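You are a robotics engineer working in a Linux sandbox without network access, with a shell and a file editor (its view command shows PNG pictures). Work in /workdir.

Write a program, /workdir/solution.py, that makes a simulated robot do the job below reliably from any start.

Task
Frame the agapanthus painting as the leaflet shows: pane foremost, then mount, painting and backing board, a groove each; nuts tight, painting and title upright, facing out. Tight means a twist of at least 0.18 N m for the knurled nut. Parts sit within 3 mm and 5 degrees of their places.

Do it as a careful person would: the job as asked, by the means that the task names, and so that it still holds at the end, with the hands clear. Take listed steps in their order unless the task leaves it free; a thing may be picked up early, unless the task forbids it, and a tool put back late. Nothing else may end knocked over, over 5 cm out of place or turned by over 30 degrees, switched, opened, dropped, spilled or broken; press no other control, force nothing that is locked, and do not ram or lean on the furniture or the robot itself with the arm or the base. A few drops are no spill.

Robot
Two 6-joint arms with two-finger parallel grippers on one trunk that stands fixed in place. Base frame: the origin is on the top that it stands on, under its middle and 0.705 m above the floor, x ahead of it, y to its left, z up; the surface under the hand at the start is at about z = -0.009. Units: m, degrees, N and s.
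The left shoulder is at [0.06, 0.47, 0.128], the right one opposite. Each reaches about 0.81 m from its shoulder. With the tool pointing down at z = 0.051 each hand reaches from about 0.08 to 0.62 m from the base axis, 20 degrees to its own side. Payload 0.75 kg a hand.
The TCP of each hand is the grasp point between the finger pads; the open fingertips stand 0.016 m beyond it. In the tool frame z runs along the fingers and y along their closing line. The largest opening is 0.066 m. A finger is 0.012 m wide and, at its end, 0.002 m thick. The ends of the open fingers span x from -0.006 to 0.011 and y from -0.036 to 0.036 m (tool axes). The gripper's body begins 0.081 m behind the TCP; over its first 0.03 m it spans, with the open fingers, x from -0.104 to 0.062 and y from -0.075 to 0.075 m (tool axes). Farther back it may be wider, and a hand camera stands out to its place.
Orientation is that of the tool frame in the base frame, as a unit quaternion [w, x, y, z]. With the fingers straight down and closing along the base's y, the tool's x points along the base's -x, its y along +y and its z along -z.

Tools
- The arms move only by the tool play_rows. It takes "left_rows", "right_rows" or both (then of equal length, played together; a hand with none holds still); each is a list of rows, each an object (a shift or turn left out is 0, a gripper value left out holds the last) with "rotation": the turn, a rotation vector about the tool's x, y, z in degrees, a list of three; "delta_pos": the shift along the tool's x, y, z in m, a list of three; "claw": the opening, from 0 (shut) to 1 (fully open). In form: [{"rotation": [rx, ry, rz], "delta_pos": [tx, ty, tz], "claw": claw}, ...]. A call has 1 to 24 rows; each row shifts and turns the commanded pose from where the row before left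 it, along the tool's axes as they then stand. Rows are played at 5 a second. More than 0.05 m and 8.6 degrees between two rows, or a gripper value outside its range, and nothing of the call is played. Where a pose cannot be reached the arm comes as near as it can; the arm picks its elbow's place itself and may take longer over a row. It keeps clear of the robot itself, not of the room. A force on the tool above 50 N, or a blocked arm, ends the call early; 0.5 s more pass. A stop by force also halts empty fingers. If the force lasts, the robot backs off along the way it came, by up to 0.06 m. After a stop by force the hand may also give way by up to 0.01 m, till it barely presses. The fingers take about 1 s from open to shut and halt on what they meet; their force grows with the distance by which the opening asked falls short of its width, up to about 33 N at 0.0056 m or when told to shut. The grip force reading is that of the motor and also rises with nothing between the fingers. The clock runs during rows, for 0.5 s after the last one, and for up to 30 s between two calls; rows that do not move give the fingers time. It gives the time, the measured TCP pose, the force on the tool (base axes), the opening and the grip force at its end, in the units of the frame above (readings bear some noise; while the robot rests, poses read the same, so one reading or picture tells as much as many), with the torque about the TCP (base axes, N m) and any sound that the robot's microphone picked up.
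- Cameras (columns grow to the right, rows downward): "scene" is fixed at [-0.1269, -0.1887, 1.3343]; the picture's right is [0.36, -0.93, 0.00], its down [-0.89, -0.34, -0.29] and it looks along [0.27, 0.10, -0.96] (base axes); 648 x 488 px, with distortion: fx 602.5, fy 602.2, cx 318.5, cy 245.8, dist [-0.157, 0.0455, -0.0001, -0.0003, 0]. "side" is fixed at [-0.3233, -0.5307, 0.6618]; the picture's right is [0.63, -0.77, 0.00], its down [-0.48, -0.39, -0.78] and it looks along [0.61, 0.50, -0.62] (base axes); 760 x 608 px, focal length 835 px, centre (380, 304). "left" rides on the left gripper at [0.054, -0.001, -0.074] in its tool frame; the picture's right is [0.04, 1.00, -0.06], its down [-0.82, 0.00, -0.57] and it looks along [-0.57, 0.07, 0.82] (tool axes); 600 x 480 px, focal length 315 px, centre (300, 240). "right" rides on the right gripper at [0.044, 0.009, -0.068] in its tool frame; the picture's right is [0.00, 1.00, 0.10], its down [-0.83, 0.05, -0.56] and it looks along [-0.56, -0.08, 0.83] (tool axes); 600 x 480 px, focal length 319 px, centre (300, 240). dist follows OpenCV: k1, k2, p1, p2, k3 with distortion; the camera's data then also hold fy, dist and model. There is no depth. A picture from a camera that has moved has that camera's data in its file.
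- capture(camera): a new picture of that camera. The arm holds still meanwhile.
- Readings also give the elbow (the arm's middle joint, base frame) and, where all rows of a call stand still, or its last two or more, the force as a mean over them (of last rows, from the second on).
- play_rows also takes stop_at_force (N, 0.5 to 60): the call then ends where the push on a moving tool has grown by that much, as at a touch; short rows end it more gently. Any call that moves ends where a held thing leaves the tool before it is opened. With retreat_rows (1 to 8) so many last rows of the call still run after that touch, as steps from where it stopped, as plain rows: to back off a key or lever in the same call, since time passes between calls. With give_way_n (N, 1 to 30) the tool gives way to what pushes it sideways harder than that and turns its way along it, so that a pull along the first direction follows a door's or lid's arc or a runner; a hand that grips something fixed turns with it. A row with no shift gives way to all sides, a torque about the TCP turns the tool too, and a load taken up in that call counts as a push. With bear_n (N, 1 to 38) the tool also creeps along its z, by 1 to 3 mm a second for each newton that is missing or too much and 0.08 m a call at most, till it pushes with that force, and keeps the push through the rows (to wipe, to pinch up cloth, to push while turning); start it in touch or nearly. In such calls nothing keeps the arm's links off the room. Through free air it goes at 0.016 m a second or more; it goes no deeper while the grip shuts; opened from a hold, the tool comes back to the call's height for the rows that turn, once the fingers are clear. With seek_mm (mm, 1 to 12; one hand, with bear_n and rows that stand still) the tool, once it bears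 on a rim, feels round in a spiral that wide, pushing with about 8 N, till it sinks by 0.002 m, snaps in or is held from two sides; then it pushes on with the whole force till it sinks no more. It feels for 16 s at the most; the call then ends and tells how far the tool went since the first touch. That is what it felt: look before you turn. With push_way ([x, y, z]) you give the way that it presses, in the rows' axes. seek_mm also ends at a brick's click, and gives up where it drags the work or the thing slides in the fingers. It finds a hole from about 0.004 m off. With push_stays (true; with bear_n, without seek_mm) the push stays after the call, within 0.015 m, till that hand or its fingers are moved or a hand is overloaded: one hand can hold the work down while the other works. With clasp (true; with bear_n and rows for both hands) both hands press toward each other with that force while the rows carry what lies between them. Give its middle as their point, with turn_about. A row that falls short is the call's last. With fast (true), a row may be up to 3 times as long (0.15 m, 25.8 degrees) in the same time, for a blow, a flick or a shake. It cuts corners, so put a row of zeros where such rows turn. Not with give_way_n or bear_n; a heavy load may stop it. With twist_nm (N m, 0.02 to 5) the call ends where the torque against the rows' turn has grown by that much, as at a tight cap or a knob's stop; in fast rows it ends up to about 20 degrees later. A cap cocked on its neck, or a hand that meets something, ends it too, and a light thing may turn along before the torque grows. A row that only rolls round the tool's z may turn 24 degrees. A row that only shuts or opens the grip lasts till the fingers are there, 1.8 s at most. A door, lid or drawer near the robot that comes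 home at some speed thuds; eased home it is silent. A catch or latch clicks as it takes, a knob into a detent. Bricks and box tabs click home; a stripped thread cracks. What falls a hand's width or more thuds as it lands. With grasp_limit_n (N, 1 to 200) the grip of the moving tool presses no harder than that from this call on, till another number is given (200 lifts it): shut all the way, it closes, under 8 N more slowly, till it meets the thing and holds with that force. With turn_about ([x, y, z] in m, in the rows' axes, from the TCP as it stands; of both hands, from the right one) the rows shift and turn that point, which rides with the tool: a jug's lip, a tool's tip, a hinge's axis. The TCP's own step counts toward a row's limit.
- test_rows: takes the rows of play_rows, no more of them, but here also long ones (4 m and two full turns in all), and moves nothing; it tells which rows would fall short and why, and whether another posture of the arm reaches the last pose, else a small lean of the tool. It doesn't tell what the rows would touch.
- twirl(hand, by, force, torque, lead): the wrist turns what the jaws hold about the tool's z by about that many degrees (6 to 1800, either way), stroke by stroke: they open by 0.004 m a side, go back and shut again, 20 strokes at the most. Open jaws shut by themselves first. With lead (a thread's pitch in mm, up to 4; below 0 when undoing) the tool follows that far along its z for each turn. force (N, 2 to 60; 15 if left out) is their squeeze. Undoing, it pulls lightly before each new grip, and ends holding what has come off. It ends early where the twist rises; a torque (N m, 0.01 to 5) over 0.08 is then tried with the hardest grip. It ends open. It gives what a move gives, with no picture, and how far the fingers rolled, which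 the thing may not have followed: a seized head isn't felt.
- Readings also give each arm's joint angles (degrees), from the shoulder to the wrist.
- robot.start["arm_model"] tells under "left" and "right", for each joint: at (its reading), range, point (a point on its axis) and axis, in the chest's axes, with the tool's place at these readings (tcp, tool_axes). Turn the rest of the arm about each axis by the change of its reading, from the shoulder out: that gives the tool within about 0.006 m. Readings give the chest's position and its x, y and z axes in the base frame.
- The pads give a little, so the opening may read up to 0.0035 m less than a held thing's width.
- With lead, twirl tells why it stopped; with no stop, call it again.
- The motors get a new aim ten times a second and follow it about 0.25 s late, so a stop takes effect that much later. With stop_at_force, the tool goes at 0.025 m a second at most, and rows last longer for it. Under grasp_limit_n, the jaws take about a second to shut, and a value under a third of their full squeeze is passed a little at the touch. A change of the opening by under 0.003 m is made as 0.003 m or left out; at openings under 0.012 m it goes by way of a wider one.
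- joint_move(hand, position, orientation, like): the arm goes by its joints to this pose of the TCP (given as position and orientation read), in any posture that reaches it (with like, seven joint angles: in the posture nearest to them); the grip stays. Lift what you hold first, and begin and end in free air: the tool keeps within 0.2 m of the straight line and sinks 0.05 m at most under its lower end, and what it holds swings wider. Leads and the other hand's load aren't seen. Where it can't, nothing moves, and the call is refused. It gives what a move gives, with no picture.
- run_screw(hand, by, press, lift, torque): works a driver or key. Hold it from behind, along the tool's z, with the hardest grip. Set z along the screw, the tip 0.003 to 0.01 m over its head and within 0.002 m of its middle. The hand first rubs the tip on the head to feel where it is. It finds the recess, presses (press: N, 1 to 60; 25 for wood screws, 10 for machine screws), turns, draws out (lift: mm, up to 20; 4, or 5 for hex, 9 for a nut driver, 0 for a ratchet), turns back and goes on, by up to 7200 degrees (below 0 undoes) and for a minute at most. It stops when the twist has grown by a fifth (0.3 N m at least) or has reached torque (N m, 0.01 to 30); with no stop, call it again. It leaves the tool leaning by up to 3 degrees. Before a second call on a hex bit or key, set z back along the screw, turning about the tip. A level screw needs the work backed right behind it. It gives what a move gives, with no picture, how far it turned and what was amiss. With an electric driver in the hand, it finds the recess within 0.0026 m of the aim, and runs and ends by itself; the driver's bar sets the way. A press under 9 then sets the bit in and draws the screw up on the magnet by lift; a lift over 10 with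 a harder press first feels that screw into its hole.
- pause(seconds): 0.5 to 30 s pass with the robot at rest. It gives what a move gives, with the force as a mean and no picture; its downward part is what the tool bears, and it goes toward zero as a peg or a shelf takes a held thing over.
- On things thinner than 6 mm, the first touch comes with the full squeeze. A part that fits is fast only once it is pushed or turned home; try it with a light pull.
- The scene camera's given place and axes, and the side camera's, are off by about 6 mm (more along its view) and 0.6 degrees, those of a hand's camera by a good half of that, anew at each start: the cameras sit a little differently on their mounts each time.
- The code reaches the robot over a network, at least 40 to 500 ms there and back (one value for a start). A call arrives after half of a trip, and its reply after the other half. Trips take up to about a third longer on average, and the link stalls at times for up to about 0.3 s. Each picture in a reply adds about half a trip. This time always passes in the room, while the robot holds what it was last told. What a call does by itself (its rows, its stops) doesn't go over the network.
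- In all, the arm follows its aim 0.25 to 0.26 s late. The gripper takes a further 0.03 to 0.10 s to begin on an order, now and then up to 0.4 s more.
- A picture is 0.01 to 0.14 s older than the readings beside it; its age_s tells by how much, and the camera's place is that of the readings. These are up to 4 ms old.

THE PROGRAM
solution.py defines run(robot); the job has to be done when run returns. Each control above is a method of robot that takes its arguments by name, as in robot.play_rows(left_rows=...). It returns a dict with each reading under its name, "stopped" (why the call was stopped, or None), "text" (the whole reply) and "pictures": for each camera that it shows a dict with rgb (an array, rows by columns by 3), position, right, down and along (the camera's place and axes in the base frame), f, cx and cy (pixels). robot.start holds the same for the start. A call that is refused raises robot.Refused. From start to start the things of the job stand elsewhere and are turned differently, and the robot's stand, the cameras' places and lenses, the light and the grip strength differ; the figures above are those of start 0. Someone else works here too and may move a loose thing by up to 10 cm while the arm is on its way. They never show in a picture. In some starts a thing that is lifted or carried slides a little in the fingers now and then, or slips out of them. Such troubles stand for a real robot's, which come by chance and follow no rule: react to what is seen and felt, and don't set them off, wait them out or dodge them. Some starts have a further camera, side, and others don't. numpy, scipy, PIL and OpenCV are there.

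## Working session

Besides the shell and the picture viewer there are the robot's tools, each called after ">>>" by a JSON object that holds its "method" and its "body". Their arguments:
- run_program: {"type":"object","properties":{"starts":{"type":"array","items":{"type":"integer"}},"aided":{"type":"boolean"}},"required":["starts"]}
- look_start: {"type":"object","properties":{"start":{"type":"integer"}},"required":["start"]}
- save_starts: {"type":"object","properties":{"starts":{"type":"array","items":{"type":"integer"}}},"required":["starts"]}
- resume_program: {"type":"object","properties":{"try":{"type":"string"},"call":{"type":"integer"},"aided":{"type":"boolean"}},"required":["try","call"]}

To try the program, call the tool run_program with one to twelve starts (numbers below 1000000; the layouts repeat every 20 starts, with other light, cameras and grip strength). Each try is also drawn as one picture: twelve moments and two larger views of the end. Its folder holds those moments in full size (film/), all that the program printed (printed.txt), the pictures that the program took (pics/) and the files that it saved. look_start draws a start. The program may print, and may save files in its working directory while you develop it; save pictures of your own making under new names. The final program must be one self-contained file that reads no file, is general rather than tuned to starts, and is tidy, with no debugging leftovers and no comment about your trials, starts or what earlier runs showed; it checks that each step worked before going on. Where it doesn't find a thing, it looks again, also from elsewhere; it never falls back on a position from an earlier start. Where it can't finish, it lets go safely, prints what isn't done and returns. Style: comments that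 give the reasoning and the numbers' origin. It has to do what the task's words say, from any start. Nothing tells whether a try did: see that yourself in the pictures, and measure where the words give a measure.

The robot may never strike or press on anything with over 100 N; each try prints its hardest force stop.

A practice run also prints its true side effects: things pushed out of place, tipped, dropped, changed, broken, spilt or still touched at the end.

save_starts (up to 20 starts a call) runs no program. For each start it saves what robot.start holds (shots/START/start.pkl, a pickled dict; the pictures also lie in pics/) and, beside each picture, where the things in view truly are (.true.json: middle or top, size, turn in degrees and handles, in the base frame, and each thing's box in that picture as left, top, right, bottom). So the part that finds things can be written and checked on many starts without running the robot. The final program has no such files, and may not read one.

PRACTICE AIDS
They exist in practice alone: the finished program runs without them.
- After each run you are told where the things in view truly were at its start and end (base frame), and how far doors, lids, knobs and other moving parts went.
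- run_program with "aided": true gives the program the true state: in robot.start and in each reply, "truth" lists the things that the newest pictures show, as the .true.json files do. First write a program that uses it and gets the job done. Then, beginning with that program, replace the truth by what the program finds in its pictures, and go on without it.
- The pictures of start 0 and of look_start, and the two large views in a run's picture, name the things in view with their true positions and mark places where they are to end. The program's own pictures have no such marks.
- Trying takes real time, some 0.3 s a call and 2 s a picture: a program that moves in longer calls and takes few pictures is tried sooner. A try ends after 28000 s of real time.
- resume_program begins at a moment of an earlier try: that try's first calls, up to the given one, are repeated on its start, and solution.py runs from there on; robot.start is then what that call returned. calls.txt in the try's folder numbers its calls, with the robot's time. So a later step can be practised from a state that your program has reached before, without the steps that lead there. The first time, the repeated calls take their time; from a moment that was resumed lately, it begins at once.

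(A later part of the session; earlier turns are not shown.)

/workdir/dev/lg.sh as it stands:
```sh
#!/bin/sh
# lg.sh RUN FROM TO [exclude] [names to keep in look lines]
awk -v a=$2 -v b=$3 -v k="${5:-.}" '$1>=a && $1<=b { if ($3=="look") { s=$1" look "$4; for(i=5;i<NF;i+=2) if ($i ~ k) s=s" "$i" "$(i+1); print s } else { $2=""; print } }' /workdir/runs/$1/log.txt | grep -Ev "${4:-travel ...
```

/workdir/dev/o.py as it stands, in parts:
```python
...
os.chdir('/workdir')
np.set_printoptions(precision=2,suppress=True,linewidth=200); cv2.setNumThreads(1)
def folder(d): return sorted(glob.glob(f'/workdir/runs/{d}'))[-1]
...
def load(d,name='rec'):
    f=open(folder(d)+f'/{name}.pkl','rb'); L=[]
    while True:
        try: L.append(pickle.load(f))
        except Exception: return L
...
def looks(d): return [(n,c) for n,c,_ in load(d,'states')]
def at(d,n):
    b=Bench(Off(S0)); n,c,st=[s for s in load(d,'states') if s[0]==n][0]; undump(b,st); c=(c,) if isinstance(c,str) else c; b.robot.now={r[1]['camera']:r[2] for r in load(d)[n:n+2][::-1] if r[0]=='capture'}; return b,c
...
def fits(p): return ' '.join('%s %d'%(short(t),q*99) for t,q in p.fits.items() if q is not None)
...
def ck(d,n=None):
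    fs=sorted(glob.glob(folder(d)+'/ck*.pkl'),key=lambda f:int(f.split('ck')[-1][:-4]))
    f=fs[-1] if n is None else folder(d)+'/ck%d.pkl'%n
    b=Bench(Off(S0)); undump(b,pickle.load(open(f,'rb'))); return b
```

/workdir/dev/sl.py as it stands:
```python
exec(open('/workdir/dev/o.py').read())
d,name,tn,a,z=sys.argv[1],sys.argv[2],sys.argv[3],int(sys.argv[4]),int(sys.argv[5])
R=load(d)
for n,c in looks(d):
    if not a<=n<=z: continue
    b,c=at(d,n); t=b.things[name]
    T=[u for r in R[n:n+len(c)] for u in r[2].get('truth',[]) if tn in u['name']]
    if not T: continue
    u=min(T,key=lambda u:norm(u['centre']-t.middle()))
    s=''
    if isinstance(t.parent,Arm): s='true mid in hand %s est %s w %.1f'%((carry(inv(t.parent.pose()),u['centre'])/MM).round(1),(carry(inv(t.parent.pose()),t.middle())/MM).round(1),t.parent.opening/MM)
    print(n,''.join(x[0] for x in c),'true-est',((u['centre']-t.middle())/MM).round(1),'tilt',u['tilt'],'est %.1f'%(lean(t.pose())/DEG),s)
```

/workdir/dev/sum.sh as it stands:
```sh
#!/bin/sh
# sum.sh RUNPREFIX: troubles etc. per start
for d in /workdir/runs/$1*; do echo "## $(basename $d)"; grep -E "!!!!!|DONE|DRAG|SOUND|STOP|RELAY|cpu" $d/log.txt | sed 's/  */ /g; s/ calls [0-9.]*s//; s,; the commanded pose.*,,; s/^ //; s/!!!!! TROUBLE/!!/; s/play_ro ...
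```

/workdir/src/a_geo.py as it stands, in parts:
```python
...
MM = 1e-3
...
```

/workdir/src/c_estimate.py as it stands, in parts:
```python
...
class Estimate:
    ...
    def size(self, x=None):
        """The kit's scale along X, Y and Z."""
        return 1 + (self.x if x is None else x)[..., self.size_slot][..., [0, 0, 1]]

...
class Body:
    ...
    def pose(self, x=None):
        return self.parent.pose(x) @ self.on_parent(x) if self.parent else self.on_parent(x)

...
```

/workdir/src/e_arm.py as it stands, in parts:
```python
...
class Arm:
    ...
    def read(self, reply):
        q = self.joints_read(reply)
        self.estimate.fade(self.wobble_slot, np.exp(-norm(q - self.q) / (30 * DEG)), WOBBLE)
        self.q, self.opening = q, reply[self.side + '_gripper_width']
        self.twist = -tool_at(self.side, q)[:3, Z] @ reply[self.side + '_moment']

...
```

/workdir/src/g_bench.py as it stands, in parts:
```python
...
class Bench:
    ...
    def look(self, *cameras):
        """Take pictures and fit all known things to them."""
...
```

>>> {"method": "run_program", "body": {"starts": [196,167,180,183,185,187,190,193,194,197,208,216], "aided": true}}

```text
start 196: the program ran to its end; ended at 1630 s after 836 calls; force stops 0; side effects: none; picture: runs/043_start196/film.png
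truly, at the start (base frame, m): standing frame middle [0.329, 0.043, 0.065], turned -93.0 degrees; acrylic pane middle [0.284, 0.261, 0.044], turned -96.0 degrees; blue window mount middle [0.237, -0.171, 0.044], turned -96.0 degrees; agapanthus painting middle [0.377, 0.251, 0.044], turned -96.0 degrees; backing board middle [0.323, -0.181, 0.044], turned -96.0 degrees; top rail middle [0.158, 0.14, -0.001], turned -91.0 degrees; title plate middle [0.179, -0.165, 0.006], turned -96.0 degrees; knurled nut middle [0.415, 0.099, -0.001], turned 45.0 degrees; knurled nut middle [0.242, 0.072, -0.001], turned -23.0 degrees; framing leaflet middle [0.532, 0.033, 0.111], turned -96.0 degrees
truly, at the end (base frame, m): standing frame middle [0.286, 0.049, 0.065], turned -88.0 degrees; acrylic pane middle [0.278, 0.049, 0.069], turned -88.0 degrees; blue window mount middle [0.285, 0.048, 0.069], turned -88.0 degrees; agapanthus painting middle [0.292, 0.048, 0.069], turned -88.0 degrees; backing board middle [0.299, 0.049, 0.069], turned -88.0 degrees; top rail middle [0.288, 0.049, 0.121], turned 92.0 degrees; title plate middle [0.254, 0.047, 0.015], turned -88.0 degrees; knurled nut middle [0.286, 0.13, 0.138], turned -138.0 degrees; knurled nut middle [0.291, -0.033, 0.138], turned -149.0 degrees
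The painting is framed.

start 167: the program ran to its end; ended at 1598 s after 769 calls; force stops 0; side effects: none; picture: runs/043_start167/film.png
truly, at the start (base frame, m): standing frame middle [0.367, 0.034, 0.062], turned 66.0 degrees; acrylic pane middle [0.308, 0.255, 0.042], turned -92.0 degrees; blue window mount middle [0.297, -0.178, 0.042], turned -92.0 degrees; agapanthus painting middle [0.4, 0.252, 0.042], turned -92.0 degrees; backing board middle [0.382, -0.18, 0.042], turned -92.0 degrees; top rail middle [0.202, 0.088, -0.001], turned 56.0 degrees; title plate middle [0.232, -0.176, 0.006], turned -92.0 degrees; knurled nut middle [0.43, 0.164, -0.001], turned -18.0 degrees; knurled nut middle [0.212, -0.117, -0.001], turned -2.0 degrees; framing leaflet middle [0.641, 0.039, 0.114], turned -90.0 degrees
truly, at the end (base frame, m): standing frame middle [0.236, 0.043, 0.062], turned 74.0 degrees; acrylic pane middle [0.243, 0.041, 0.065], turned 74.0 degrees; blue window mount middle [0.237, 0.042, 0.065], turned 74.0 degrees; agapanthus painting middle [0.23, 0.044, 0.065], turned 74.0 degrees; backing board middle [0.224, 0.047, 0.065], turned 74.0 degrees; top rail middle [0.233, 0.044, 0.115], turned -106.0 degrees; title plate middle [0.232, -0.176, 0.006], turned -92.0 degrees; knurled nut middle [0.419, 0.207, 0.003], turned -107.0 degrees; knurled nut middle [0.255, 0.121, 0.131], turned -76.0 degrees
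first nut: the left arm was stopped while lifting: stopped in row 9 (left hand): the held thing left the tool; the commanded pose is now the measured one
first nut: the left arm was stopped while lifting: stopped in row 7 (left hand): the held thing left the tool; the commanded pose is now the measured one
first nut: no hand can bring the first nut to its place
first nut: no hand can bring the first nut to its place
first nut: no hand can bring the first nut to its place
first nut: no hand can bring the first nut to its place
first nut: no hand can bring the first nut to its place
Stopped: the first nut could not be fitted
Not done: first nut, title

start 180: the program ran to its end; ended at 1259 s after 688 calls; force stops 0; side effects: none; picture: runs/043_start180/film.png
truly, at the start (base frame, m): standing frame middle [0.329, 0.005, 0.072], turned -89.0 degrees; acrylic pane middle [0.265, 0.241, 0.049], turned -91.0 degrees; blue window mount middle [0.259, -0.235, 0.049], turned -91.0 degrees; agapanthus painting middle [0.355, 0.239, 0.049], turned -91.0 degrees; backing board middle [0.339, -0.237, 0.049], turned -91.0 degrees; top rail middle [0.196, 0.031, 0.0], turned -83.0 degrees; title plate middle [0.193, -0.234, 0.007], turned -91.0 degrees; knurled nut middle [0.083, 0.004, 0.0], turned 54.0 degrees; knurled nut middle [0.103, -0.188, 0.0], turned -159.0 degrees; framing leaflet middle [0.552, -0.088, 0.122], turned -100.0 degrees
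truly, at the end (base frame, m): standing frame middle [0.321, 0.011, 0.072], turned -97.0 degrees; acrylic pane middle [0.314, 0.012, 0.076], turned -97.0 degrees; blue window mount middle [0.32, 0.011, 0.076], turned -97.0 degrees; agapanthus painting middle [0.327, 0.01, 0.076], turned -97.0 degrees; backing board middle [0.333, 0.01, 0.076], turned -97.0 degrees; top rail middle [0.324, 0.011, 0.133], turned -97.0 degrees; title plate middle [0.292, 0.014, 0.017], turned -97.0 degrees; knurled nut middle [0.334, 0.088, 0.151], turned 178.0 degrees; knurled nut middle [0.314, -0.066, 0.151], turned 121.0 degrees
first nut: the first nut is not seen as it was
The painting is framed.

start 183: the program ran to its end; ended at 1425 s after 816 calls; force stops 0; side effects: none; picture: runs/043_start183/film.png
truly, at the start (base frame, m): standing frame middle [0.285, 0.052, 0.077], turned -122.0 degrees; acrylic pane middle [0.239, 0.295, 0.054], turned -92.0 degrees; blue window mount middle [0.228, -0.167, 0.054], turned -92.0 degrees; agapanthus painting middle [0.326, 0.292, 0.054], turned -92.0 degrees; backing board middle [0.312, -0.169, 0.054], turned -92.0 degrees; top rail middle [0.119, 0.076, 0.006], turned 92.0 degrees; title plate middle [0.144, -0.164, 0.013], turned -92.0 degrees; knurled nut middle [0.046, 0.269, 0.006], turned -166.0 degrees; knurled nut middle [0.167, -0.296, 0.006], turned 5.0 degrees
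truly, at the end (base frame, m): standing frame middle [0.277, 0.055, 0.077], turned -109.0 degrees; acrylic pane middle [0.269, 0.057, 0.081], turned -109.0 degrees; blue window mount middle [0.275, 0.055, 0.081], turned -108.0 degrees; agapanthus painting middle [0.282, 0.052, 0.081], turned -109.0 degrees; backing board middle [0.289, 0.05, 0.081], turned -109.0 degrees; top rail middle [0.279, 0.054, 0.138], turned 71.0 degrees; title plate middle [0.248, 0.064, 0.023], turned -109.0 degrees; knurled nut middle [0.304, 0.13, 0.156], turned 159.0 degrees; knurled nut middle [0.253, -0.022, 0.156], turned -29.0 degrees
The painting is framed.

start 185: the program ran to its end; ended at 1585 s after 762 calls; force stops 0; side effects: none; picture: runs/043_start185/film.png
truly, at the start (base frame, m): standing frame middle [0.301, 0.018, 0.066], turned 83.0 degrees; acrylic pane middle [0.315, -0.199, 0.045], turned -96.0 degrees; blue window mount middle [0.23, -0.19, 0.046], turned -96.0 degrees; agapanthus painting middle [0.365, 0.213, 0.045], turned -96.0 degrees; backing board middle [0.274, 0.223, 0.045], turned -96.0 degrees; top rail middle [0.11, 0.151, 0.002], turned -54.0 degrees; title plate middle [0.167, -0.183, 0.008], turned -96.0 degrees; knurled nut middle [0.153, -0.097, 0.002], turned -41.0 degrees; knurled nut middle [0.375, -0.047, 0.002], turned -147.0 degrees; framing leaflet middle [0.535, -0.099, 0.119], turned -97.0 degrees
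truly, at the end (base frame, m): standing frame middle [0.267, 0.016, 0.066], turned 79.0 degrees; acrylic pane middle [0.275, 0.014, 0.07], turned -101.0 degrees; blue window mount middle [0.268, 0.016, 0.07], turned -101.0 degrees; agapanthus painting middle [0.262, 0.017, 0.07], turned 79.0 degrees; backing board middle [0.254, 0.018, 0.07], turned -101.0 degrees; top rail middle [0.265, 0.016, 0.121], turned 79.0 degrees; title plate middle [0.297, 0.01, 0.017], turned 79.0 degrees; knurled nut middle [0.28, 0.095, 0.137], turned 144.0 degrees; knurled nut middle [0.249, -0.062, 0.137], turned 59.0 degrees
The painting is framed.

start 187: the program ran to its end; ended at 1697 s after 923 calls; force stops 0; side effects: none; picture: runs/043_start187/film.png
truly, at the start (base frame, m): standing frame middle [0.367, 0.034, 0.062], turned 66.0 degrees; acrylic pane middle [0.308, 0.255, 0.042], turned -92.0 degrees; blue window mount middle [0.297, -0.178, 0.042], turned -92.0 degrees; agapanthus painting middle [0.4, 0.253, 0.042], turned -92.0 degrees; backing board middle [0.382, -0.18, 0.042], turned -92.0 degrees; top rail middle [0.202, 0.088, -0.001], turned 56.0 degrees; title plate middle [0.232, -0.176, 0.006], turned -92.0 degrees; knurled nut middle [0.43, 0.164, -0.001], turned -18.0 degrees; knurled nut middle [0.212, -0.117, -0.001], turned -2.0 degrees; framing leaflet middle [0.641, 0.039, 0.114], turned -90.0 degrees
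truly, at the end (base frame, m): standing frame middle [0.363, 0.025, 0.062], turned 57.0 degrees; acrylic pane middle [0.369, 0.022, 0.065], turned 57.0 degrees; blue window mount middle [0.363, 0.025, 0.065], turned 57.0 degrees; agapanthus painting middle [0.358, 0.029, 0.065], turned 57.0 degrees; backing board middle [0.352, 0.032, 0.065], turned 57.0 degrees; top rail middle [0.361, 0.026, 0.115], turned -123.0 degrees; title plate middle [0.388, 0.009, 0.014], turned 56.0 degrees; knurled nut middle [0.317, -0.04, 0.131], turned -100.0 degrees; knurled nut middle [0.404, 0.094, 0.131], turned -80.0 degrees
The painting is framed.

start 190: the program ran to its end; ended at 1517 s after 858 calls; force stops 0; side effects: none; picture: runs/043_start190/film.png
truly, at the start (base frame, m): standing frame middle [0.386, -0.002, 0.086], turned -103.0 degrees; acrylic pane middle [0.296, 0.238, 0.061], turned -91.0 degrees; blue window mount middle [0.289, -0.227, 0.061], turned -91.0 degrees; agapanthus painting middle [0.388, 0.235, 0.061], turned -91.0 degrees; backing board middle [0.372, -0.229, 0.061], turned -91.0 degrees; top rail middle [0.171, 0.026, 0.008], turned -59.0 degrees; title plate middle [0.206, -0.225, 0.015], turned -91.0 degrees; knurled nut middle [0.449, 0.155, 0.008], turned 8.0 degrees; knurled nut middle [0.523, -0.189, 0.008], turned -72.0 degrees
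truly, at the end (base frame, m): standing frame middle [0.381, -0.009, 0.086], turned -100.0 degrees; acrylic pane middle [0.374, -0.007, 0.09], turned -100.0 degrees; blue window mount middle [0.38, -0.009, 0.09], turned -100.0 degrees; agapanthus painting middle [0.387, -0.01, 0.09], turned -100.0 degrees; backing board middle [0.394, -0.01, 0.09], turned -100.0 degrees; top rail middle [0.384, -0.009, 0.152], turned -100.0 degrees; title plate middle [0.351, -0.003, 0.026], turned -100.0 degrees; knurled nut middle [0.397, 0.07, 0.172], turned 124.0 degrees; knurled nut middle [0.37, -0.088, 0.172], turned 91.0 degrees
The painting is framed.

start 193: the program ran to its end; ended at 1291 s after 742 calls; force stops 0; side effects: none; picture: runs/043_start193/film.png
truly, at the start (base frame, m): standing frame middle [0.389, 0.049, 0.075], turned 63.0 degrees; acrylic pane middle [0.275, 0.279, 0.053], turned -85.0 degrees; blue window mount middle [0.314, -0.16, 0.053], turned -85.0 degrees; agapanthus painting middle [0.361, 0.287, 0.053], turned -85.0 degrees; backing board middle [0.398, -0.152, 0.053], turned -85.0 degrees; top rail middle [0.198, 0.072, 0.008], turned 80.0 degrees; title plate middle [0.253, -0.166, 0.015], turned -85.0 degrees; knurled nut middle [0.414, 0.26, 0.008], turned 172.0 degrees; knurled nut middle [0.134, -0.142, 0.008], turned 67.0 degrees; framing leaflet middle [0.586, 0.028, 0.128], turned -86.0 degrees
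truly, at the end (base frame, m): standing frame middle [0.359, 0.06, 0.075], turned 40.0 degrees; acrylic pane middle [0.364, 0.054, 0.078], turned 40.0 degrees; blue window mount middle [0.36, 0.06, 0.078], turned -140.0 degrees; agapanthus painting middle [0.356, 0.065, 0.078], turned 40.0 degrees; backing board middle [0.351, 0.07, 0.078], turned -140.0 degrees; top rail middle [0.358, 0.061, 0.131], turned 40.0 degrees; title plate middle [0.378, 0.036, 0.024], turned 40.0 degrees; knurled nut middle [0.297, 0.012, 0.148], turned -91.0 degrees; knurled nut middle [0.418, 0.112, 0.148], turned -147.0 degrees
The painting is framed.

start 194: the program ran to its end; ended at 1275 s after 674 calls; force stops 0; side effects: none; picture: runs/043_start194/film.png
truly, at the start (base frame, m): standing frame middle [0.276, 0.073, 0.069], turned -89.0 degrees; acrylic pane middle [0.226, 0.274, 0.048], turned -88.0 degrees; blue window mount middle [0.242, -0.155, 0.048], turned -88.0 degrees; agapanthus painting middle [0.314, 0.277, 0.048], turned -88.0 degrees; backing board middle [0.325, -0.152, 0.048], turned -88.0 degrees; top rail middle [0.113, 0.247, 0.005], turned 115.0 degrees; title plate middle [0.181, -0.157, 0.011], turned -88.0 degrees; knurled nut middle [0.183, -0.057, 0.005], turned -166.0 degrees; knurled nut middle [0.371, -0.087, 0.005], turned -15.0 degrees; framing leaflet middle [0.547, 0.074, 0.126], turned -90.0 degrees
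truly, at the end (base frame, m): standing frame middle [0.271, 0.071, 0.069], turned -92.0 degrees; acrylic pane middle [0.264, 0.072, 0.073], turned -92.0 degrees; blue window mount middle [0.27, 0.071, 0.073], turned -92.0 degrees; agapanthus painting middle [0.277, 0.071, 0.073], turned -92.0 degrees; backing board middle [0.284, 0.07, 0.073], turned -92.0 degrees; top rail middle [0.273, 0.07, 0.123], turned 88.0 degrees; title plate middle [0.242, 0.072, 0.02], turned -92.0 degrees; knurled nut middle [0.277, 0.147, 0.139], turned 16.0 degrees; knurled nut middle [0.27, -0.005, 0.139], turned 86.0 degrees
The painting is framed.

start 197: the program ran to its end; ended at 1525 s after 742 calls; force stops 0; side effects: none; picture: runs/043_start197/film.png
truly, at the start (base frame, m): standing frame middle [0.172, 0.185, 0.063], turned -106.0 degrees; acrylic pane middle [0.292, 0.374, 0.043], turned -85.0 degrees; blue window mount middle [0.341, -0.107, 0.043], turned -85.0 degrees; agapanthus painting middle [0.379, 0.383, 0.043], turned -85.0 degrees; backing board middle [0.42, -0.1, 0.043], turned -85.0 degrees; top rail middle [0.35, 0.222, -0.001], turned -148.0 degrees; title plate middle [0.271, -0.114, 0.006], turned -85.0 degrees; knurled nut middle [0.383, 0.073, -0.001], turned 11.0 degrees; knurled nut middle [0.151, -0.174, -0.001], turned 147.0 degrees; framing leaflet middle [0.607, 0.118, 0.112], turned -93.0 degrees
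truly, at the end (base frame, m): standing frame middle [0.252, 0.199, 0.063], turned -57.0 degrees; acrylic pane middle [0.246, 0.194, 0.067], turned -58.0 degrees; blue window mount middle [0.252, 0.198, 0.067], turned -58.0 degrees; agapanthus painting middle [0.257, 0.202, 0.067], turned -58.0 degrees; backing board middle [0.262, 0.205, 0.067], turned 122.0 degrees; top rail middle [0.254, 0.201, 0.118], turned -57.0 degrees; title plate middle [0.228, 0.183, 0.014], turned -57.0 degrees; knurled nut middle [0.295, 0.136, 0.134], turned 157.0 degrees; knurled nut middle [0.214, 0.264, 0.134], turned -78.0 degrees
The painting is framed.

start 208: the program ran to its end; ended at 1738 s after 936 calls; force stops 0; side effects: none; picture: runs/043_start208/film.png
truly, at the start (base frame, m): standing frame middle [0.311, -0.055, 0.074], turned 110.0 degrees; acrylic pane middle [0.314, -0.309, 0.052], turned -90.0 degrees; blue window mount middle [0.234, -0.308, 0.052], turned -90.0 degrees; agapanthus painting middle [0.321, 0.146, 0.052], turned -90.0 degrees; backing board middle [0.233, 0.146, 0.052], turned -90.0 degrees; top rail middle [0.054, -0.125, 0.006], turned -3.0 degrees; title plate middle [0.167, -0.308, 0.013], turned -90.0 degrees; knurled nut middle [0.2, -0.117, 0.006], turned 110.0 degrees; knurled nut middle [0.08, -0.176, 0.006], turned 60.0 degrees
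truly, at the end (base frame, m): standing frame middle [0.311, -0.055, 0.074], turned 110.0 degrees; acrylic pane middle [0.318, -0.053, 0.078], turned -70.0 degrees; blue window mount middle [0.311, -0.055, 0.078], turned 110.0 degrees; agapanthus painting middle [0.306, -0.057, 0.078], turned 110.0 degrees; backing board middle [0.299, -0.06, 0.078], turned -70.0 degrees; top rail middle [0.309, -0.056, 0.132], turned 110.0 degrees; title plate middle [0.167, -0.308, 0.013], turned -90.0 degrees; knurled nut middle [0.2, -0.117, 0.006], turned 110.0 degrees; knurled nut middle [0.08, -0.176, 0.006], turned 60.0 degrees
rail: the right arm was stopped while lifting: stopped in row 6 (right hand): the held thing left the tool; the commanded pose is now the measured one
Stopped: the rail could not be fitted
Not done: rail, first nut, second nut, title

start 216: the program ran to its end; ended at 1459 s after 826 calls; force stops 0; side effects: none; picture: runs/043_start216/film.png
truly, at the start (base frame, m): standing frame middle [0.329, 0.043, 0.065], turned -93.0 degrees; acrylic pane middle [0.284, 0.261, 0.044], turned -96.0 degrees; blue window mount middle [0.237, -0.171, 0.044], turned -96.0 degrees; agapanthus painting middle [0.377, 0.25, 0.044], turned -96.0 degrees; backing board middle [0.323, -0.181, 0.044], turned -96.0 degrees; top rail middle [0.158, 0.14, -0.001], turned -91.0 degrees; title plate middle [0.179, -0.165, 0.006], turned -96.0 degrees; knurled nut middle [0.416, 0.098, -0.001], turned 45.0 degrees; knurled nut middle [0.242, 0.072, -0.001], turned -23.0 degrees; framing leaflet middle [0.532, 0.033, 0.111], turned -96.0 degrees
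truly, at the end (base frame, m): standing frame middle [0.254, 0.05, 0.065], turned -87.0 degrees; acrylic pane middle [0.246, 0.05, 0.069], turned -87.0 degrees; blue window mount middle [0.253, 0.05, 0.069], turned -87.0 degrees; agapanthus painting middle [0.259, 0.05, 0.069], turned -87.0 degrees; backing board middle [0.266, 0.051, 0.069], turned -87.0 degrees; top rail middle [0.256, 0.05, 0.121], turned -87.0 degrees; title plate middle [0.223, 0.048, 0.015], turned -87.0 degrees; knurled nut middle [0.252, 0.132, 0.138], turned -79.0 degrees; knurled nut middle [0.261, -0.031, 0.138], turned -145.0 degrees
The painting is framed.
```

```bash
cd /workdir; python3 dev/judge.py 043 2>&1 | cut -c7-150; sh dev/sum.sh 043_start208 | cut -c1-200;  sh dev/sum.sh 043_start167 | cut -c1-160; grep -E "release|=====" runs/043_start208/log.txt | sed 's/([0-9]* calls.*//' | awk '$1>230' | head -14
```

```text
167 pane 0.8 moun 1.0 pain 1.0 back 0.9 rail 0.7 titl 213.3/Y-166 nut- 168.2 nut+ 0.9
180 pane 0.4 moun 0.3 pain 0.5 back 0.6 rail 0.8 titl 1.1 nut+ 0.6 nut- 1.1
183 pane 0.9 moun 1.2 pain 1.2 back 0.9 rail 0.9 titl 1.5 nut+ 0.8 nut- 1.8
185 pane 0.7 moun 0.3 pain 0.9 back 0.7 rail 0.8 titl 1.0 nut- 0.5 nut+ 0.5
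187 pane 1.4 moun 1.1 pain 1.0 back 0.7 rail 0.5 titl 1.4 nut- 1.2 nut+ 0.9
190 pane 1.0 moun 0.6 pain 0.6 back 1.4 rail 0.7 titl 0.8 nut+ 0.7 nut- 0.9
193 pane 0.9 moun 1.2 pain 1.3 back 1.0 rail 1.1 titl 0.9 nut- 0.9 nut+ 0.7
194 pane 0.8 moun 0.3 pain 0.5 back 1.1 rail 1.0 titl 0.6 nut+ 1.0 nut- 1.1
196 pane 0.4 moun 1.0 pain 1.2 back 0.5 rail 0.6 titl 1.4 nut- 0.9 nut+ 0.9
197 pane 1.1 moun 0.9 pain 0.4 back 0.6 rail 1.0 titl 0.8 nut+ 0.9 nut- 1.5
208 pane 0.5 moun 0.8 pain 0.3 back 1.0 rail 0.8 titl 314.5/Y160
216 pane 0.5 moun 0.2 pain 1.1 back 1.0 rail 0.6 titl 1.1 nut- 0.8 nut+ 0.7
## 043_start208
pane:0.7@83 moun:0.9@137 pain:0.6@194 back:1.0@243 
  389  STOP in row 6 (right hand): the held thing left the tool
  389  !! the right arm was stopped while lifting: stopped in row 6 (right hand): the held thing left the tool
  936  cpu 180
## 043_start167
pane:0.3@81 moun:0.8@209 pain:0.3@276 back:0.6@334 rail:0.7@376 seco:0.5@630 
  645  STOP in row 9 (left hand): the held thing left the tool
  645  !! the left arm was stopped while lifting: stopped in row 9 (left hand): the held thing left the tool
  696  DRAG left (367 39 67) to (233 45 71) got (235 43 74)
  699  first nut left ease 0.60 tilt -54 RELAY (90 224 170) -> (0)
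  710  STOP in row 7 (left hand): the held thing left the tool
  710  !! the left arm was stopped while lifting: stopped in row 7 (left hand): the held thing left the tool
  740  !! no hand can bring the first nut to its place
  741  !! no hand can bring the first nut to its place
  767  !! no hand can bring the first nut to its place
  768  !! no hand can bring the first nut to its place
  769  !! no hand can bring the first nut to its place
  769  cpu 525
243   520 release [-0.5 -0.2  0.5  0.2 -0.1  0. ] ->  
243   520 ===== backing board
243   520 ===== rail
290   604 release [-0.2  0.2  3.4 -0.2 -0.1 -0. ] ->  
290   604 ===== rail
333   678 release [ 0.5 -0.5  3.   0.  -0.1 -0.1] ->  
333   678 ===== rail
373   748 release [ 0.4 -0.5  3.1  0.1 -0.1 -0.1] ->  
373   748 ===== rail
389   786 ===== rail
438   872 release [ 0.1 -0.7  3.1  0.  -0.1 -0.1] ->  
438   872 ===== rail
479   945 release [ 0.5 -0.6  2.8  0.  -0.1 -0.1] ->  
479   945 ===== rail
```

```bash
cd /workdir && sh dev/lg.sh 043_start208 244 335 'travel|settle' 'fram|rail' | cut -c1-110 | head -42; OMP_NUM_THREADS=1 python3 dev/sl.py 043_start208 rail rail 244 300 | cut -c1-100;  OMP_NUM_THREADS=1 python3 dev/sl.py 043_start208 frame standing 280 292
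```

```text
250 look s fram 79 rail 99
250 __init__ PLAN rail right ease 0.87 tilt 12 (0)
254 look r rail 99
256 look r rail 99
259 take w 32.9 (9)
260 look s fram 75 rail 99
268 look lr fram 82 rail 95
268 measure [-1.6 0.2 20.3 -1.7 0.7 26.4] d 0.30 in [-0.5 0 0.1 0 -0.2 0.1] (2)
269 nod 10 [-0.1 -0.3 4.9 -0.1 0.3 7.1] 
276 look lr fram 84 rail 87
276 measure [0.2 0.2 2.6 0.2 0.6 2.9] d 0.27 in [-0.6 -0.1 0.2 0 -0.2 0.1] (2)
277 nod -5 [0.4 -0.2 -2.6 0.4 0.3 -3.7] 
278 nod -9 [0.1 0.1 -7.8 0 0.2 -10.6] 
280 look lr fram 86 rail 95
280 measure [-0.1 0.2 -7.8 -0.1 0.4 -10.6] d 0.27 in [-0.7 -0.1 0.3 0 -0.2 0.1] (2)
283 look lr fram 86 rail 78
286 look lr fram 86 rail 80
290 look lr fram 86 rail 82
290 release [-0.2 0.2 3.4 -0.2 -0.1 0] (4)
290 ===== rail
297 look s fram 79 rail 79
297 __init__ PLAN rail right ease 1.00 tilt 24 (0)
301 look r fram 93 rail 94
303 look r fram 97 rail 95
306 take w 32.9 (9)
307 look s fram 78 rail 99
314 look lr fram 73 rail 97
314 measure [0.3 1.8 20.7 0.1 1.5 28.4] d 0.28 in [0.9 0 0.9 -0.1 0 -0.1] (2)
315 nod 10 [0.7 0.4 5.8 0.7 -0.4 10.9] 
318 look lr fram 73 rail 95
318 measure [0 -0.3 1 0 -0.2 1.8] d 0.24 in [1.1 -0.1 1 -0.2 0 -0.1] (2)
320 nod -5 [-0.6 -0.6 -4.5 -0.6 -0.6 -5.4] 
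321 nod -9 [-0.2 -0.4 -8.8 -0.2 -0.4 -10.2] 
323 look lr fram 79 rail 95
323 measure [-0.2 -0.4 -8.7 -0.2 -0.4 -10.2] d 0.22 in [1.1 -0.1 1 -0.3 0.1 -0.1] (2)
326 look lr fram 77 rail 90
329 look lr fram 76 rail 92
333 look lr fram 84 rail 87
333 release [0.5 -0.5 3 0 -0.1 -0.1] (4)
333 ===== rail
250 s true-est [-3.6 -4.3 -1.8] tilt 0 est 0.0 
254 r true-est [-4.2 -4.4 -1.9] tilt 0 est 0.0 
256 r true-est [-4.4 -4.4 -1.7] tilt 0 est 0.0 
260 s true-est [-4.4 -3.7 -1.4] tilt 0 est 0.2 true mid in hand [21.  -4.  17.2] est [17.3  0.  14.9
267 lr true-est [-5.3 -3.3 -0.5] tilt 3 est 2.9 true mid in hand [18.6  6.2 15.5] est [17.5  0.  15.
275 lr true-est [-5.  -3.7 -1.2] tilt 0 est 0.3 true mid in hand [18.9  5.9 16.1] est [17.5 -0.  14.
279 lr true-est [-5.3 -3.7 -1.2] tilt 1 est 1.2 true mid in hand [18.9  6.2 16.2] est [17.6 -0.1 14.
282 lr true-est [-5.4 -3.4 -1.3] tilt 0 est 0.4 true mid in hand [18.7  6.2 16. ] est [17.7 -0.1 14.
285 lr true-est [-5.  -3.6 -1. ] tilt 0 est 0.4 true mid in hand [19.1  5.9 15.8] est [17.7 -0.  14.
289 lr true-est [-5.5 -3.6  2.5] tilt 0 est 0.0 
297 s true-est [-5.4 -3.4 -0.9] tilt 0 est 0.2 
282 lr true-est [-4.7 -3.4 -0.1] tilt 0 est 0.0 
285 lr true-est [-4.7 -3.4 -0.1] tilt 0 est 0.0 
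289 lr true-est [-4.7 -3.4 -0.1] tilt 0 est 0.0 
```

```bash
cd /workdir && cat > /tmp/t.py <<'EOF'
exec(open('/workdir/dev/o.py').read())
for d,n in (('043_start208',290),('041_start188',None),('033_start168',None)):
    R=load(d); T={}
    for r in R[:n]:
        for u in r[2].get('truth',[]): T[u['name']]=u
    b=ck(d,n); print(d,'size',b.estimate.size().round(3),'table %.1f'%(b.table.pose()[2,3]/MM),'frame z %.1f'%(b.frame.pose()[2,3]/MM),[(k[:7],u['centre'][2],u['size'][2]) for k,u in T.items() if any(s in k for s in('standing','rail','pane','backing'))])
    print([l.split('release')[1].split(']')[0] for l in open(folder(d)+'/log.txt') if 'release' in l][:5])
EOF
sed -i "s/precision=2/precision=3/" /tmp/t.py; OMP_NUM_THREADS=1 python3 /tmp/t.py; for f in runs/04[123]*; do awk '/=====/{n=$4} /release/&&n=="rail"{sub(/.*release \[/,""); printf "%s ",$3; exit}' $f/log.txt; done
```

```text
043_start208 size [0.93 0.93 0.92] table -0.7 frame z -0.5 [('standin', 0.074, 0.153), ('acrylic', 0.078, 0.1), ('backing', 0.078, 0.1), ('top rai', 0.132, 0.017)]
[' [-0.3 -0.2 -0.   0.1 -0.1 -0. ', ' [-0.4 -0.1  0.7 -0.  -0.  -0.1', ' [-0.2  0.4 -0.1  0.2 -0.1  0. ', ' [-0.5 -0.2  0.5  0.2 -0.1  0. ', ' [-0.2  0.2  3.4 -0.2 -0.1 -0. ']
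041_start188 size [0.93 0.93 0.95] table -1.2 frame z -1.0 [('standin', 0.074, 0.153), ('acrylic', 0.078, 0.1), ('backing', 0.078, 0.1), ('top rai', 0.132, 0.017)]
[' [ 0.4  0.   0.1  0.   0.1 -0.1', ' [-0.2  0.3 -0.1 -0.2  0.  -0. ', ' [-0.4  0.1 -0.   0.2 -0.2 -0. ', ' [ 0.2  0.  -0.1  0.1  0.1 -0. ', ' [ 0.  -0.2  0.1 -0.  -0.  -0.2']
033_start168 size [0.93 0.93 0.94] table -0.8 frame z -0.7 [('standin', 0.074, 0.153), ('acrylic', 0.078, 0.1), ('backing', 0.078, 0.1), ('top rai', 0.006, 0.017)]
[' [-0.2 -0.1  0.2  0.  -0.1 -0. ', ' [-0.  -0.1  0.  -0.   0.1 -0.1', ' [-0.3 -0.1  0.1  0.2 -0.1  0. ', ' [-0.1 -0.1  0.1 -0.   0.   0.1']
-0.3 -0.1 0.1 -0.4 0.2 -0.1 0.2 0.2 -0.6 0.1 0.3 -0.1 -0. -0.2 -0.2 -0.1 0.3 -0.1 0.1 0.1 0.5 -0. 0.1 -0. 0. -0.2 -0.5 -0.5 -0.2 -0.4 0.1 3.4 0.1 
```

```bash
cd /workdir && cat > dev/sz.py <<'EOF'
exec(open('/workdir/dev/o.py').read())
for d in sys.argv[1:]:
    S=load(d,'states'); tz=[u['size'][2] for u in pickle.load(open(folder(d)+'/rec.pkl','rb'))[2]['truth'] if 'standing' in u['name']][0]/.1612
    ix=[1,2,3,4,5,6,7,8,9,12,15,20,40,len(S)-1]
    print(d[1:3],d[-3:],' '.join('%+.1f'%(100*(1+S[i][2]['x'][1]-tz)) for i in ix),'sd',' '.join('%.2f'%(100*S[i][2]['cov'][1,1]**.5) for i in (1,2,4,9,20,-1)))
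EOF
OMP_NUM_THREADS=1 python3 dev/sz.py $(cd runs; ls -d 043* 042*6[1-9]); sed 's/([0-9]* calls.*//' runs/043_start208/log.txt | grep -E "look|find" | head -17 | cut -c1-120
```

```text
42 161 +0.9 -0.5 -0.4 -0.8 -0.2 -0.2 -0.4 -0.3 -0.3 -0.5 -0.3 -0.4 -0.3 -0.3 sd 3.30 1.52 1.09 0.50 0.16 0.07
42 162 +3.9 +2.2 +1.1 +1.1 +0.5 +0.1 +0.1 +0.2 +0.3 +0.3 +0.1 +0.1 +0.2 +0.3 sd 7.01 1.54 0.99 0.38 0.12 0.07
42 164 -1.0 -0.1 -0.3 -0.3 -0.7 -0.4 -0.7 -0.5 -0.6 -0.5 -0.4 -0.3 -0.3 -0.2 sd 4.38 1.03 0.83 0.43 0.12 0.06
42 166 +1.7 +1.3 +0.8 +1.1 +1.2 +1.0 +0.6 +0.6 +0.6 +0.4 +0.2 +0.1 -0.0 +0.1 sd 4.01 1.34 0.86 0.41 0.14 0.06
42 167 +0.6 +0.5 +0.1 +0.1 +0.0 -0.0 +0.2 +0.2 +0.2 -0.1 -0.2 -0.3 -0.3 -0.3 sd 3.36 1.14 0.92 0.34 0.17 0.06
42 169 -1.1 +0.3 +0.6 +1.0 +0.9 +0.9 +0.9 +0.7 +0.3 +0.3 +0.2 +0.1 +0.1 +0.0 sd 5.25 1.33 0.92 0.32 0.14 0.07
43 167 +1.0 +0.4 +0.1 +0.1 +0.2 +0.1 +0.2 +0.1 +0.0 -0.1 -0.3 -0.3 -0.3 -0.4 sd 3.38 1.16 0.92 0.33 0.14 0.06
43 180 +0.0 -1.0 -0.8 -0.6 -0.5 -0.5 -0.3 -0.5 -0.6 -0.4 -0.4 -0.3 -0.2 -0.3 sd 3.95 1.50 0.96 0.32 0.13 0.06
43 183 -1.6 +0.3 +0.6 +0.2 +0.1 +0.1 -0.1 +0.0 +0.0 +0.1 +0.0 +0.0 +0.0 -0.1 sd 4.43 1.43 0.96 0.52 0.14 0.07
43 185 +2.8 +0.3 -0.2 +0.3 +0.1 +0.1 +0.2 +0.2 +0.1 -0.1 -0.1 -0.1 -0.2 -0.2 sd 4.19 1.33 0.92 0.31 0.14 0.06
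43 187 -0.9 -0.5 -0.8 -0.2 +0.2 -0.0 +0.0 -0.2 +0.1 -0.1 -0.0 -0.1 -0.1 -0.1 sd 3.87 1.13 0.88 0.50 0.14 0.06
43 190 -3.3 +1.1 +0.9 +1.3 +0.5 -0.1 -0.1 -0.2 -0.2 -0.2 -0.2 -0.3 -0.3 -0.3 sd 4.99 1.44 1.09 0.39 0.12 0.06
43 193 +1.0 +1.0 +1.0 +0.9 +0.4 +0.5 +0.5 +0.2 +0.3 -0.3 -0.3 -0.3 -0.2 -0.2 sd 2.56 1.19 0.95 0.49 0.16 0.07
43 194 +2.2 +0.8 +0.5 +0.5 +0.3 +0.4 +0.6 +0.5 +0.5 +0.5 +0.1 +0.1 +0.1 +0.0 sd 3.93 1.20 0.72 0.38 0.13 0.06
43 196 +0.9 +0.3 -0.2 +0.3 -0.2 -0.3 -0.3 -0.2 -0.2 -0.4 -0.3 -0.3 -0.2 -0.1 sd 2.17 1.30 0.96 0.38 0.14 0.06
43 197 +2.9 +0.5 +0.2 -0.5 -0.5 -0.6 -0.8 -0.7 -0.7 -0.5 -0.5 -0.4 -0.3 -0.4 sd 5.18 1.22 0.72 0.36 0.14 0.06
43 208 +0.0 -5.3 -5.6 -4.7 -3.3 -2.9 -2.8 -2.9 -2.9 -3.3 -3.5 -3.3 -3.0 -2.2 sd 5.42 1.88 0.92 0.56 0.18 0.09
43 216 -0.1 +0.6 +0.5 -0.4 -0.2 -0.3 -0.3 -0.1 -0.2 -0.2 -0.2 -0.2 -0.2 -0.3 sd 2.87 1.28 0.90 0.41 0.14 0.06
  5     8 look s 
  5     8 find frame 0.7692307692307693 -> True 
  5     8 find left rack 0.8 -> True 
  5     8 find right rack 0.9076923076923077 -> True 
  5     8 find holder 1.0 -> True 
  5     8 find rail 0.9615384615384616 -> True 
  5     8 find first nut 1.0 -> True 
  5     8 find second nut 1.0 -> True 
  9    23 look l lrck 51 fram 89 pain 94 pane 91
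 12    29 look r rrck 97 fram 85 hold 88 moun 91 back 94 titl 83
 18    45 look l fram 87 lrck 78 rrck 90 rail 94 firs 94 seco 99 pain 91 moun 85 back 95 pane 61
 22    55 look l lrck 72 fram 82 rrck 75 rail 93 seco 99 hold 85 back 95 pain 86 moun 86
 26    66 look l fram 81 lrck 91 rrck 92 rail 99 seco 99 hold 99 pain 99 back 56 moun 89
 34    92 look r fram 86 rrck 81 rail 97 firs 99 seco 99 moun 85 pain 23 pane 94
 39   110 look r rrck 95 fram 88 rail 94 firs 94 seco 74 moun 68 back 99 pane 95
 42   114 look r rrck 95 fram 86 lrck 69 rail 97 firs 99 seco 74 moun 62 back 99 pane 86
 46   122 look s fram 85 lrck 88 rrck 84 rail 99 seco 99 firs 99 hold 90 moun 99 pain 99 back 99
```

```bash
cd /workdir && cat > /tmp/t.py <<'EOF'
exec(open('/workdir/dev/o.py').read())
d='043_start208'
N=[n for n,c in looks(d) if n<335 and (len(c)==2 or n<45)][1:]
for k in (1,3,10,20):
    out=[]
    for n in N:
        b,c=at(d,n); b.estimate.cov*=min(k,0.03/b.estimate.cov[1,1]**.5 if k>1 else 1)**2; L=b.look(*c); out.append('%d:%+.1f/%d'%(n,100*(b.estimate.size()[2]-.949),99*(L.fits[b.frame] or 0)) if k in(1,10) else '%+.1f'%(100*(b.estimate.size()[2]-.949)))
    print(k,' '.join(out))
EOF
OMP_NUM_THREADS=1 python3 /tmp/t.py
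```

```text
1 9:-5.3/89 12:-5.6/85 18:-4.7/87 22:-3.2/82 26:-2.9/81 34:-2.8/86 39:-2.9/88 42:-2.9/86 62:-3.5/81 67:-3.5/79 75:-3.4/83 78:-3.4/85 82:-3.3/80 108:-3.1/78 113:-3.1/72 118:-3.1/83 125:-3.1/81 129:-3.0/73 132:-3.0/79 136:-3.0/79 162:-3.0/79 170:-2.9/82 186:-2.9/84 189:-2.9/81 193:-2.9/85 221:-2.9/71 226:-2.9/69 235:-2.9/73 238:-2.8/72 242:-2.8/72 267:-2.8/82 275:-2.8/84 279:-2.8/86 282:-2.8/86 285:-2.8/86 289:-2.8/86 313:-2.7/73 317:-2.7/73 322:-2.7/79 325:-2.7/77 328:-2.7/76 332:-2.7/84
3 -0.2 -3.0 +1.0 -1.2 -2.7 -1.1 -2.4 -2.7 -1.7 -2.8 -3.3 -3.0 -2.3 -2.2 -2.6 -2.5 -2.4 -2.5 -2.8 -2.5 -2.7 -2.8 -2.8 -2.9 -2.7 -2.3 -2.4 -2.5 -2.4 -2.3 -2.7 -2.8 -2.7 -2.8 -2.8 -2.8 -2.4 -2.7 -2.7 -2.7 -2.7 -2.7
10 9:-0.2/89 12:-3.0/87 18:+1.0/91 22:-1.1/85 26:-3.2/81 34:-0.7/93 39:-2.3/89 42:-2.2/88 62:-0.5/86 67:-0.2/89 75:-0.4/90 78:-0.2/88 82:-0.4/89 108:-0.2/80 113:-0.5/77 118:-0.7/87 125:-0.7/87 129:-0.9/89 132:-0.8/84 136:-0.8/86 162:-0.8/81 170:-1.1/85 186:-1.5/85 189:-1.1/88 193:-1.0/88 221:-1.6/80 226:-0.8/79 235:-1.1/82 238:-0.7/78 242:-0.8/81 267:-1.5/85 275:-1.6/86 279:-1.8/87 282:-3.2/86 285:-2.3/87 289:-2.8/84 313:-0.7/81 317:-2.2/77 322:-2.4/81 325:-1.9/77 328:-2.1/76 332:-2.1/84
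20 -0.2 -3.0 +1.0 -1.1 -3.2 -0.7 -2.3 -2.2 -0.5 +0.3 -0.4 -1.1 -0.3 -0.3 +0.4 -0.7 -1.9 -0.7 -0.7 +0.3 -0.1 +0.4 -0.0 -0.6 -0.9 -0.5 -0.1 -0.4 -0.0 -0.8 -2.4 -1.6 -1.7 -2.8 -3.2 -3.8 -0.8 -0.7 -1.5 -1.4 -1.5 -1.4
```

```bash
cd /workdir && python3 -c "
import cv2,numpy as np
a=[cv2.resize(cv2.imread('runs/043_start208/o%03d.jpg'%n),None,fx=.75,fy=.75,interpolation=cv2.INTER_AREA) for n in (9,12)]
cv2.imwrite('v/m.png',np.hstack(a)[:520])"
```

```text
(no output)
```

View /workdir/v/m.png

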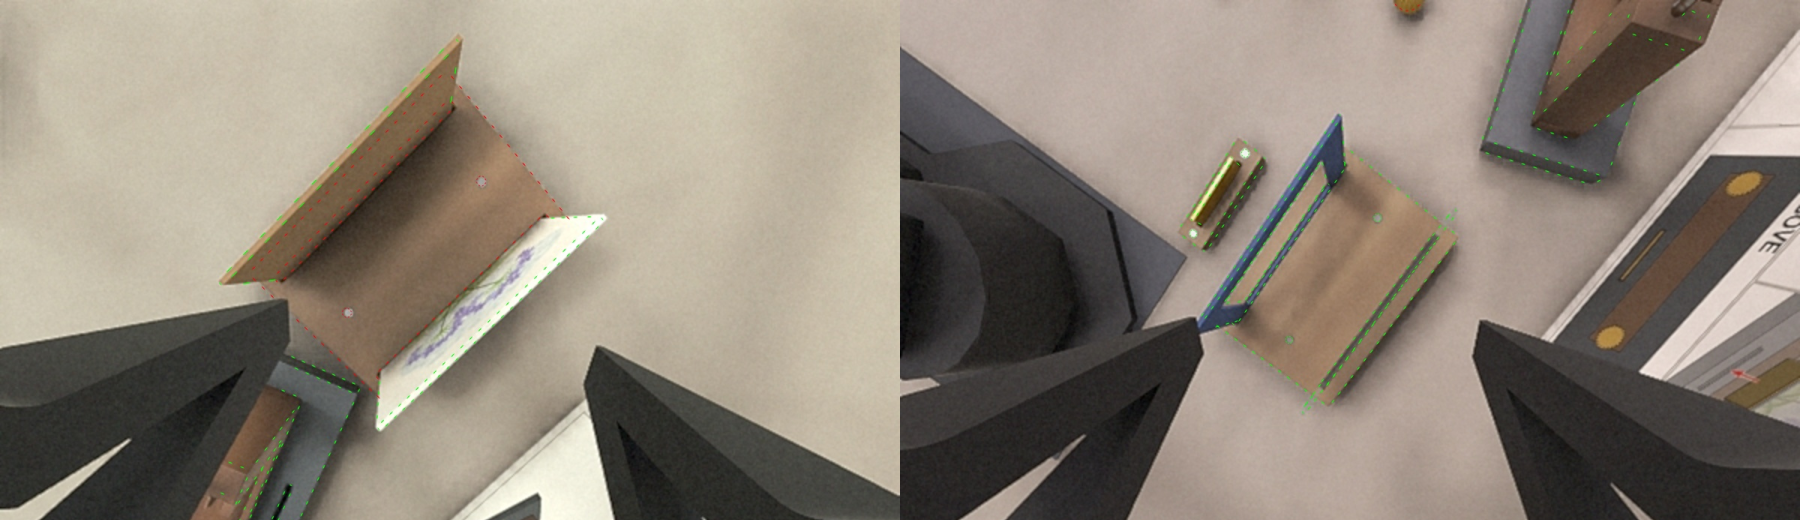

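```bash
cd /workdir && cat > /tmp/t.py <<'EOF'
exec(open('/workdir/dev/o.py').read())
for d in sys.argv[1:]:
    tz=[u['size'][2] for u in pickle.load(open(folder(d)+'/rec.pkl','rb'))[2]['truth'] if 'standing' in u['name']][0]/.1612
    N=[n for n,c in looks(d) if 45<n<200 and len(c)==2][:14]
    out=[];sd=[]
    for n in N:
        b,c=at(d,n); E=b.estimate; w=E.cov[:,1]/E.cov[1,1]; E.cov+=np.outer(w,w)*0.02**2; L=b.look(*c); out.append('%+.1f'%(100*(E.size()[2]-tz))); sd.append(100*E.cov[1,1]**.5)
    print(d[-3:],' '.join(out),'sd %.2f'%np.median(sd))
EOF
export OMP_NUM_THREADS=1; python3 /tmp/t.py 043_start208 043_start180 043_start183 043_start185 & python3 /tmp/t.py 043_start187 043_start190 043_start193 043_start197; wait
```

```text
187 +0.1 -0.1 -0.0 -0.3 -0.0 -0.6 -0.1 -0.3 -0.5 -0.2 -0.1 -0.4 -0.1 -0.7 sd 0.49
190 -0.3 -0.1 -0.1 -0.5 -0.2 -0.6 -0.5 -0.1 -0.1 +0.5 -0.4 -0.2 +0.1 -0.0 sd 0.49
193 -0.3 -0.2 +0.0 -0.4 -0.1 -0.2 -0.2 +0.0 -0.4 -0.3 -0.0 -0.3 -0.4 -0.1 sd 0.54
197 -0.5 -0.0 -0.3 -0.2 -0.3 -0.3 -0.4 -0.5 -0.4 -0.0 -0.6 -0.4 -0.9 -0.3 sd 0.51
208 -4.8 -3.3 -1.8 -2.7 +1.0 +0.4 +1.7 -2.9 -0.1 +1.6 -3.5 +1.3 -2.4 -2.1 sd 0.55
180 -0.5 -0.1 -0.2 -0.3 -0.3 -0.2 -0.2 -0.1 +0.0 -0.0 -0.1 +0.3 -0.5 -0.1 sd 0.49
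183 -0.1 +0.3 +0.1 +0.2 +0.4 +0.1 +0.3 -0.7 -0.2 -0.0 +0.0 +0.0 +0.7 +0.5 sd 0.50
185 -0.2 +0.0 -0.1 -0.3 +0.3 -0.4 -0.3 -0.8 -0.4 +0.1 +0.1 +0.3 +0.6 +0.1 sd 0.52
```

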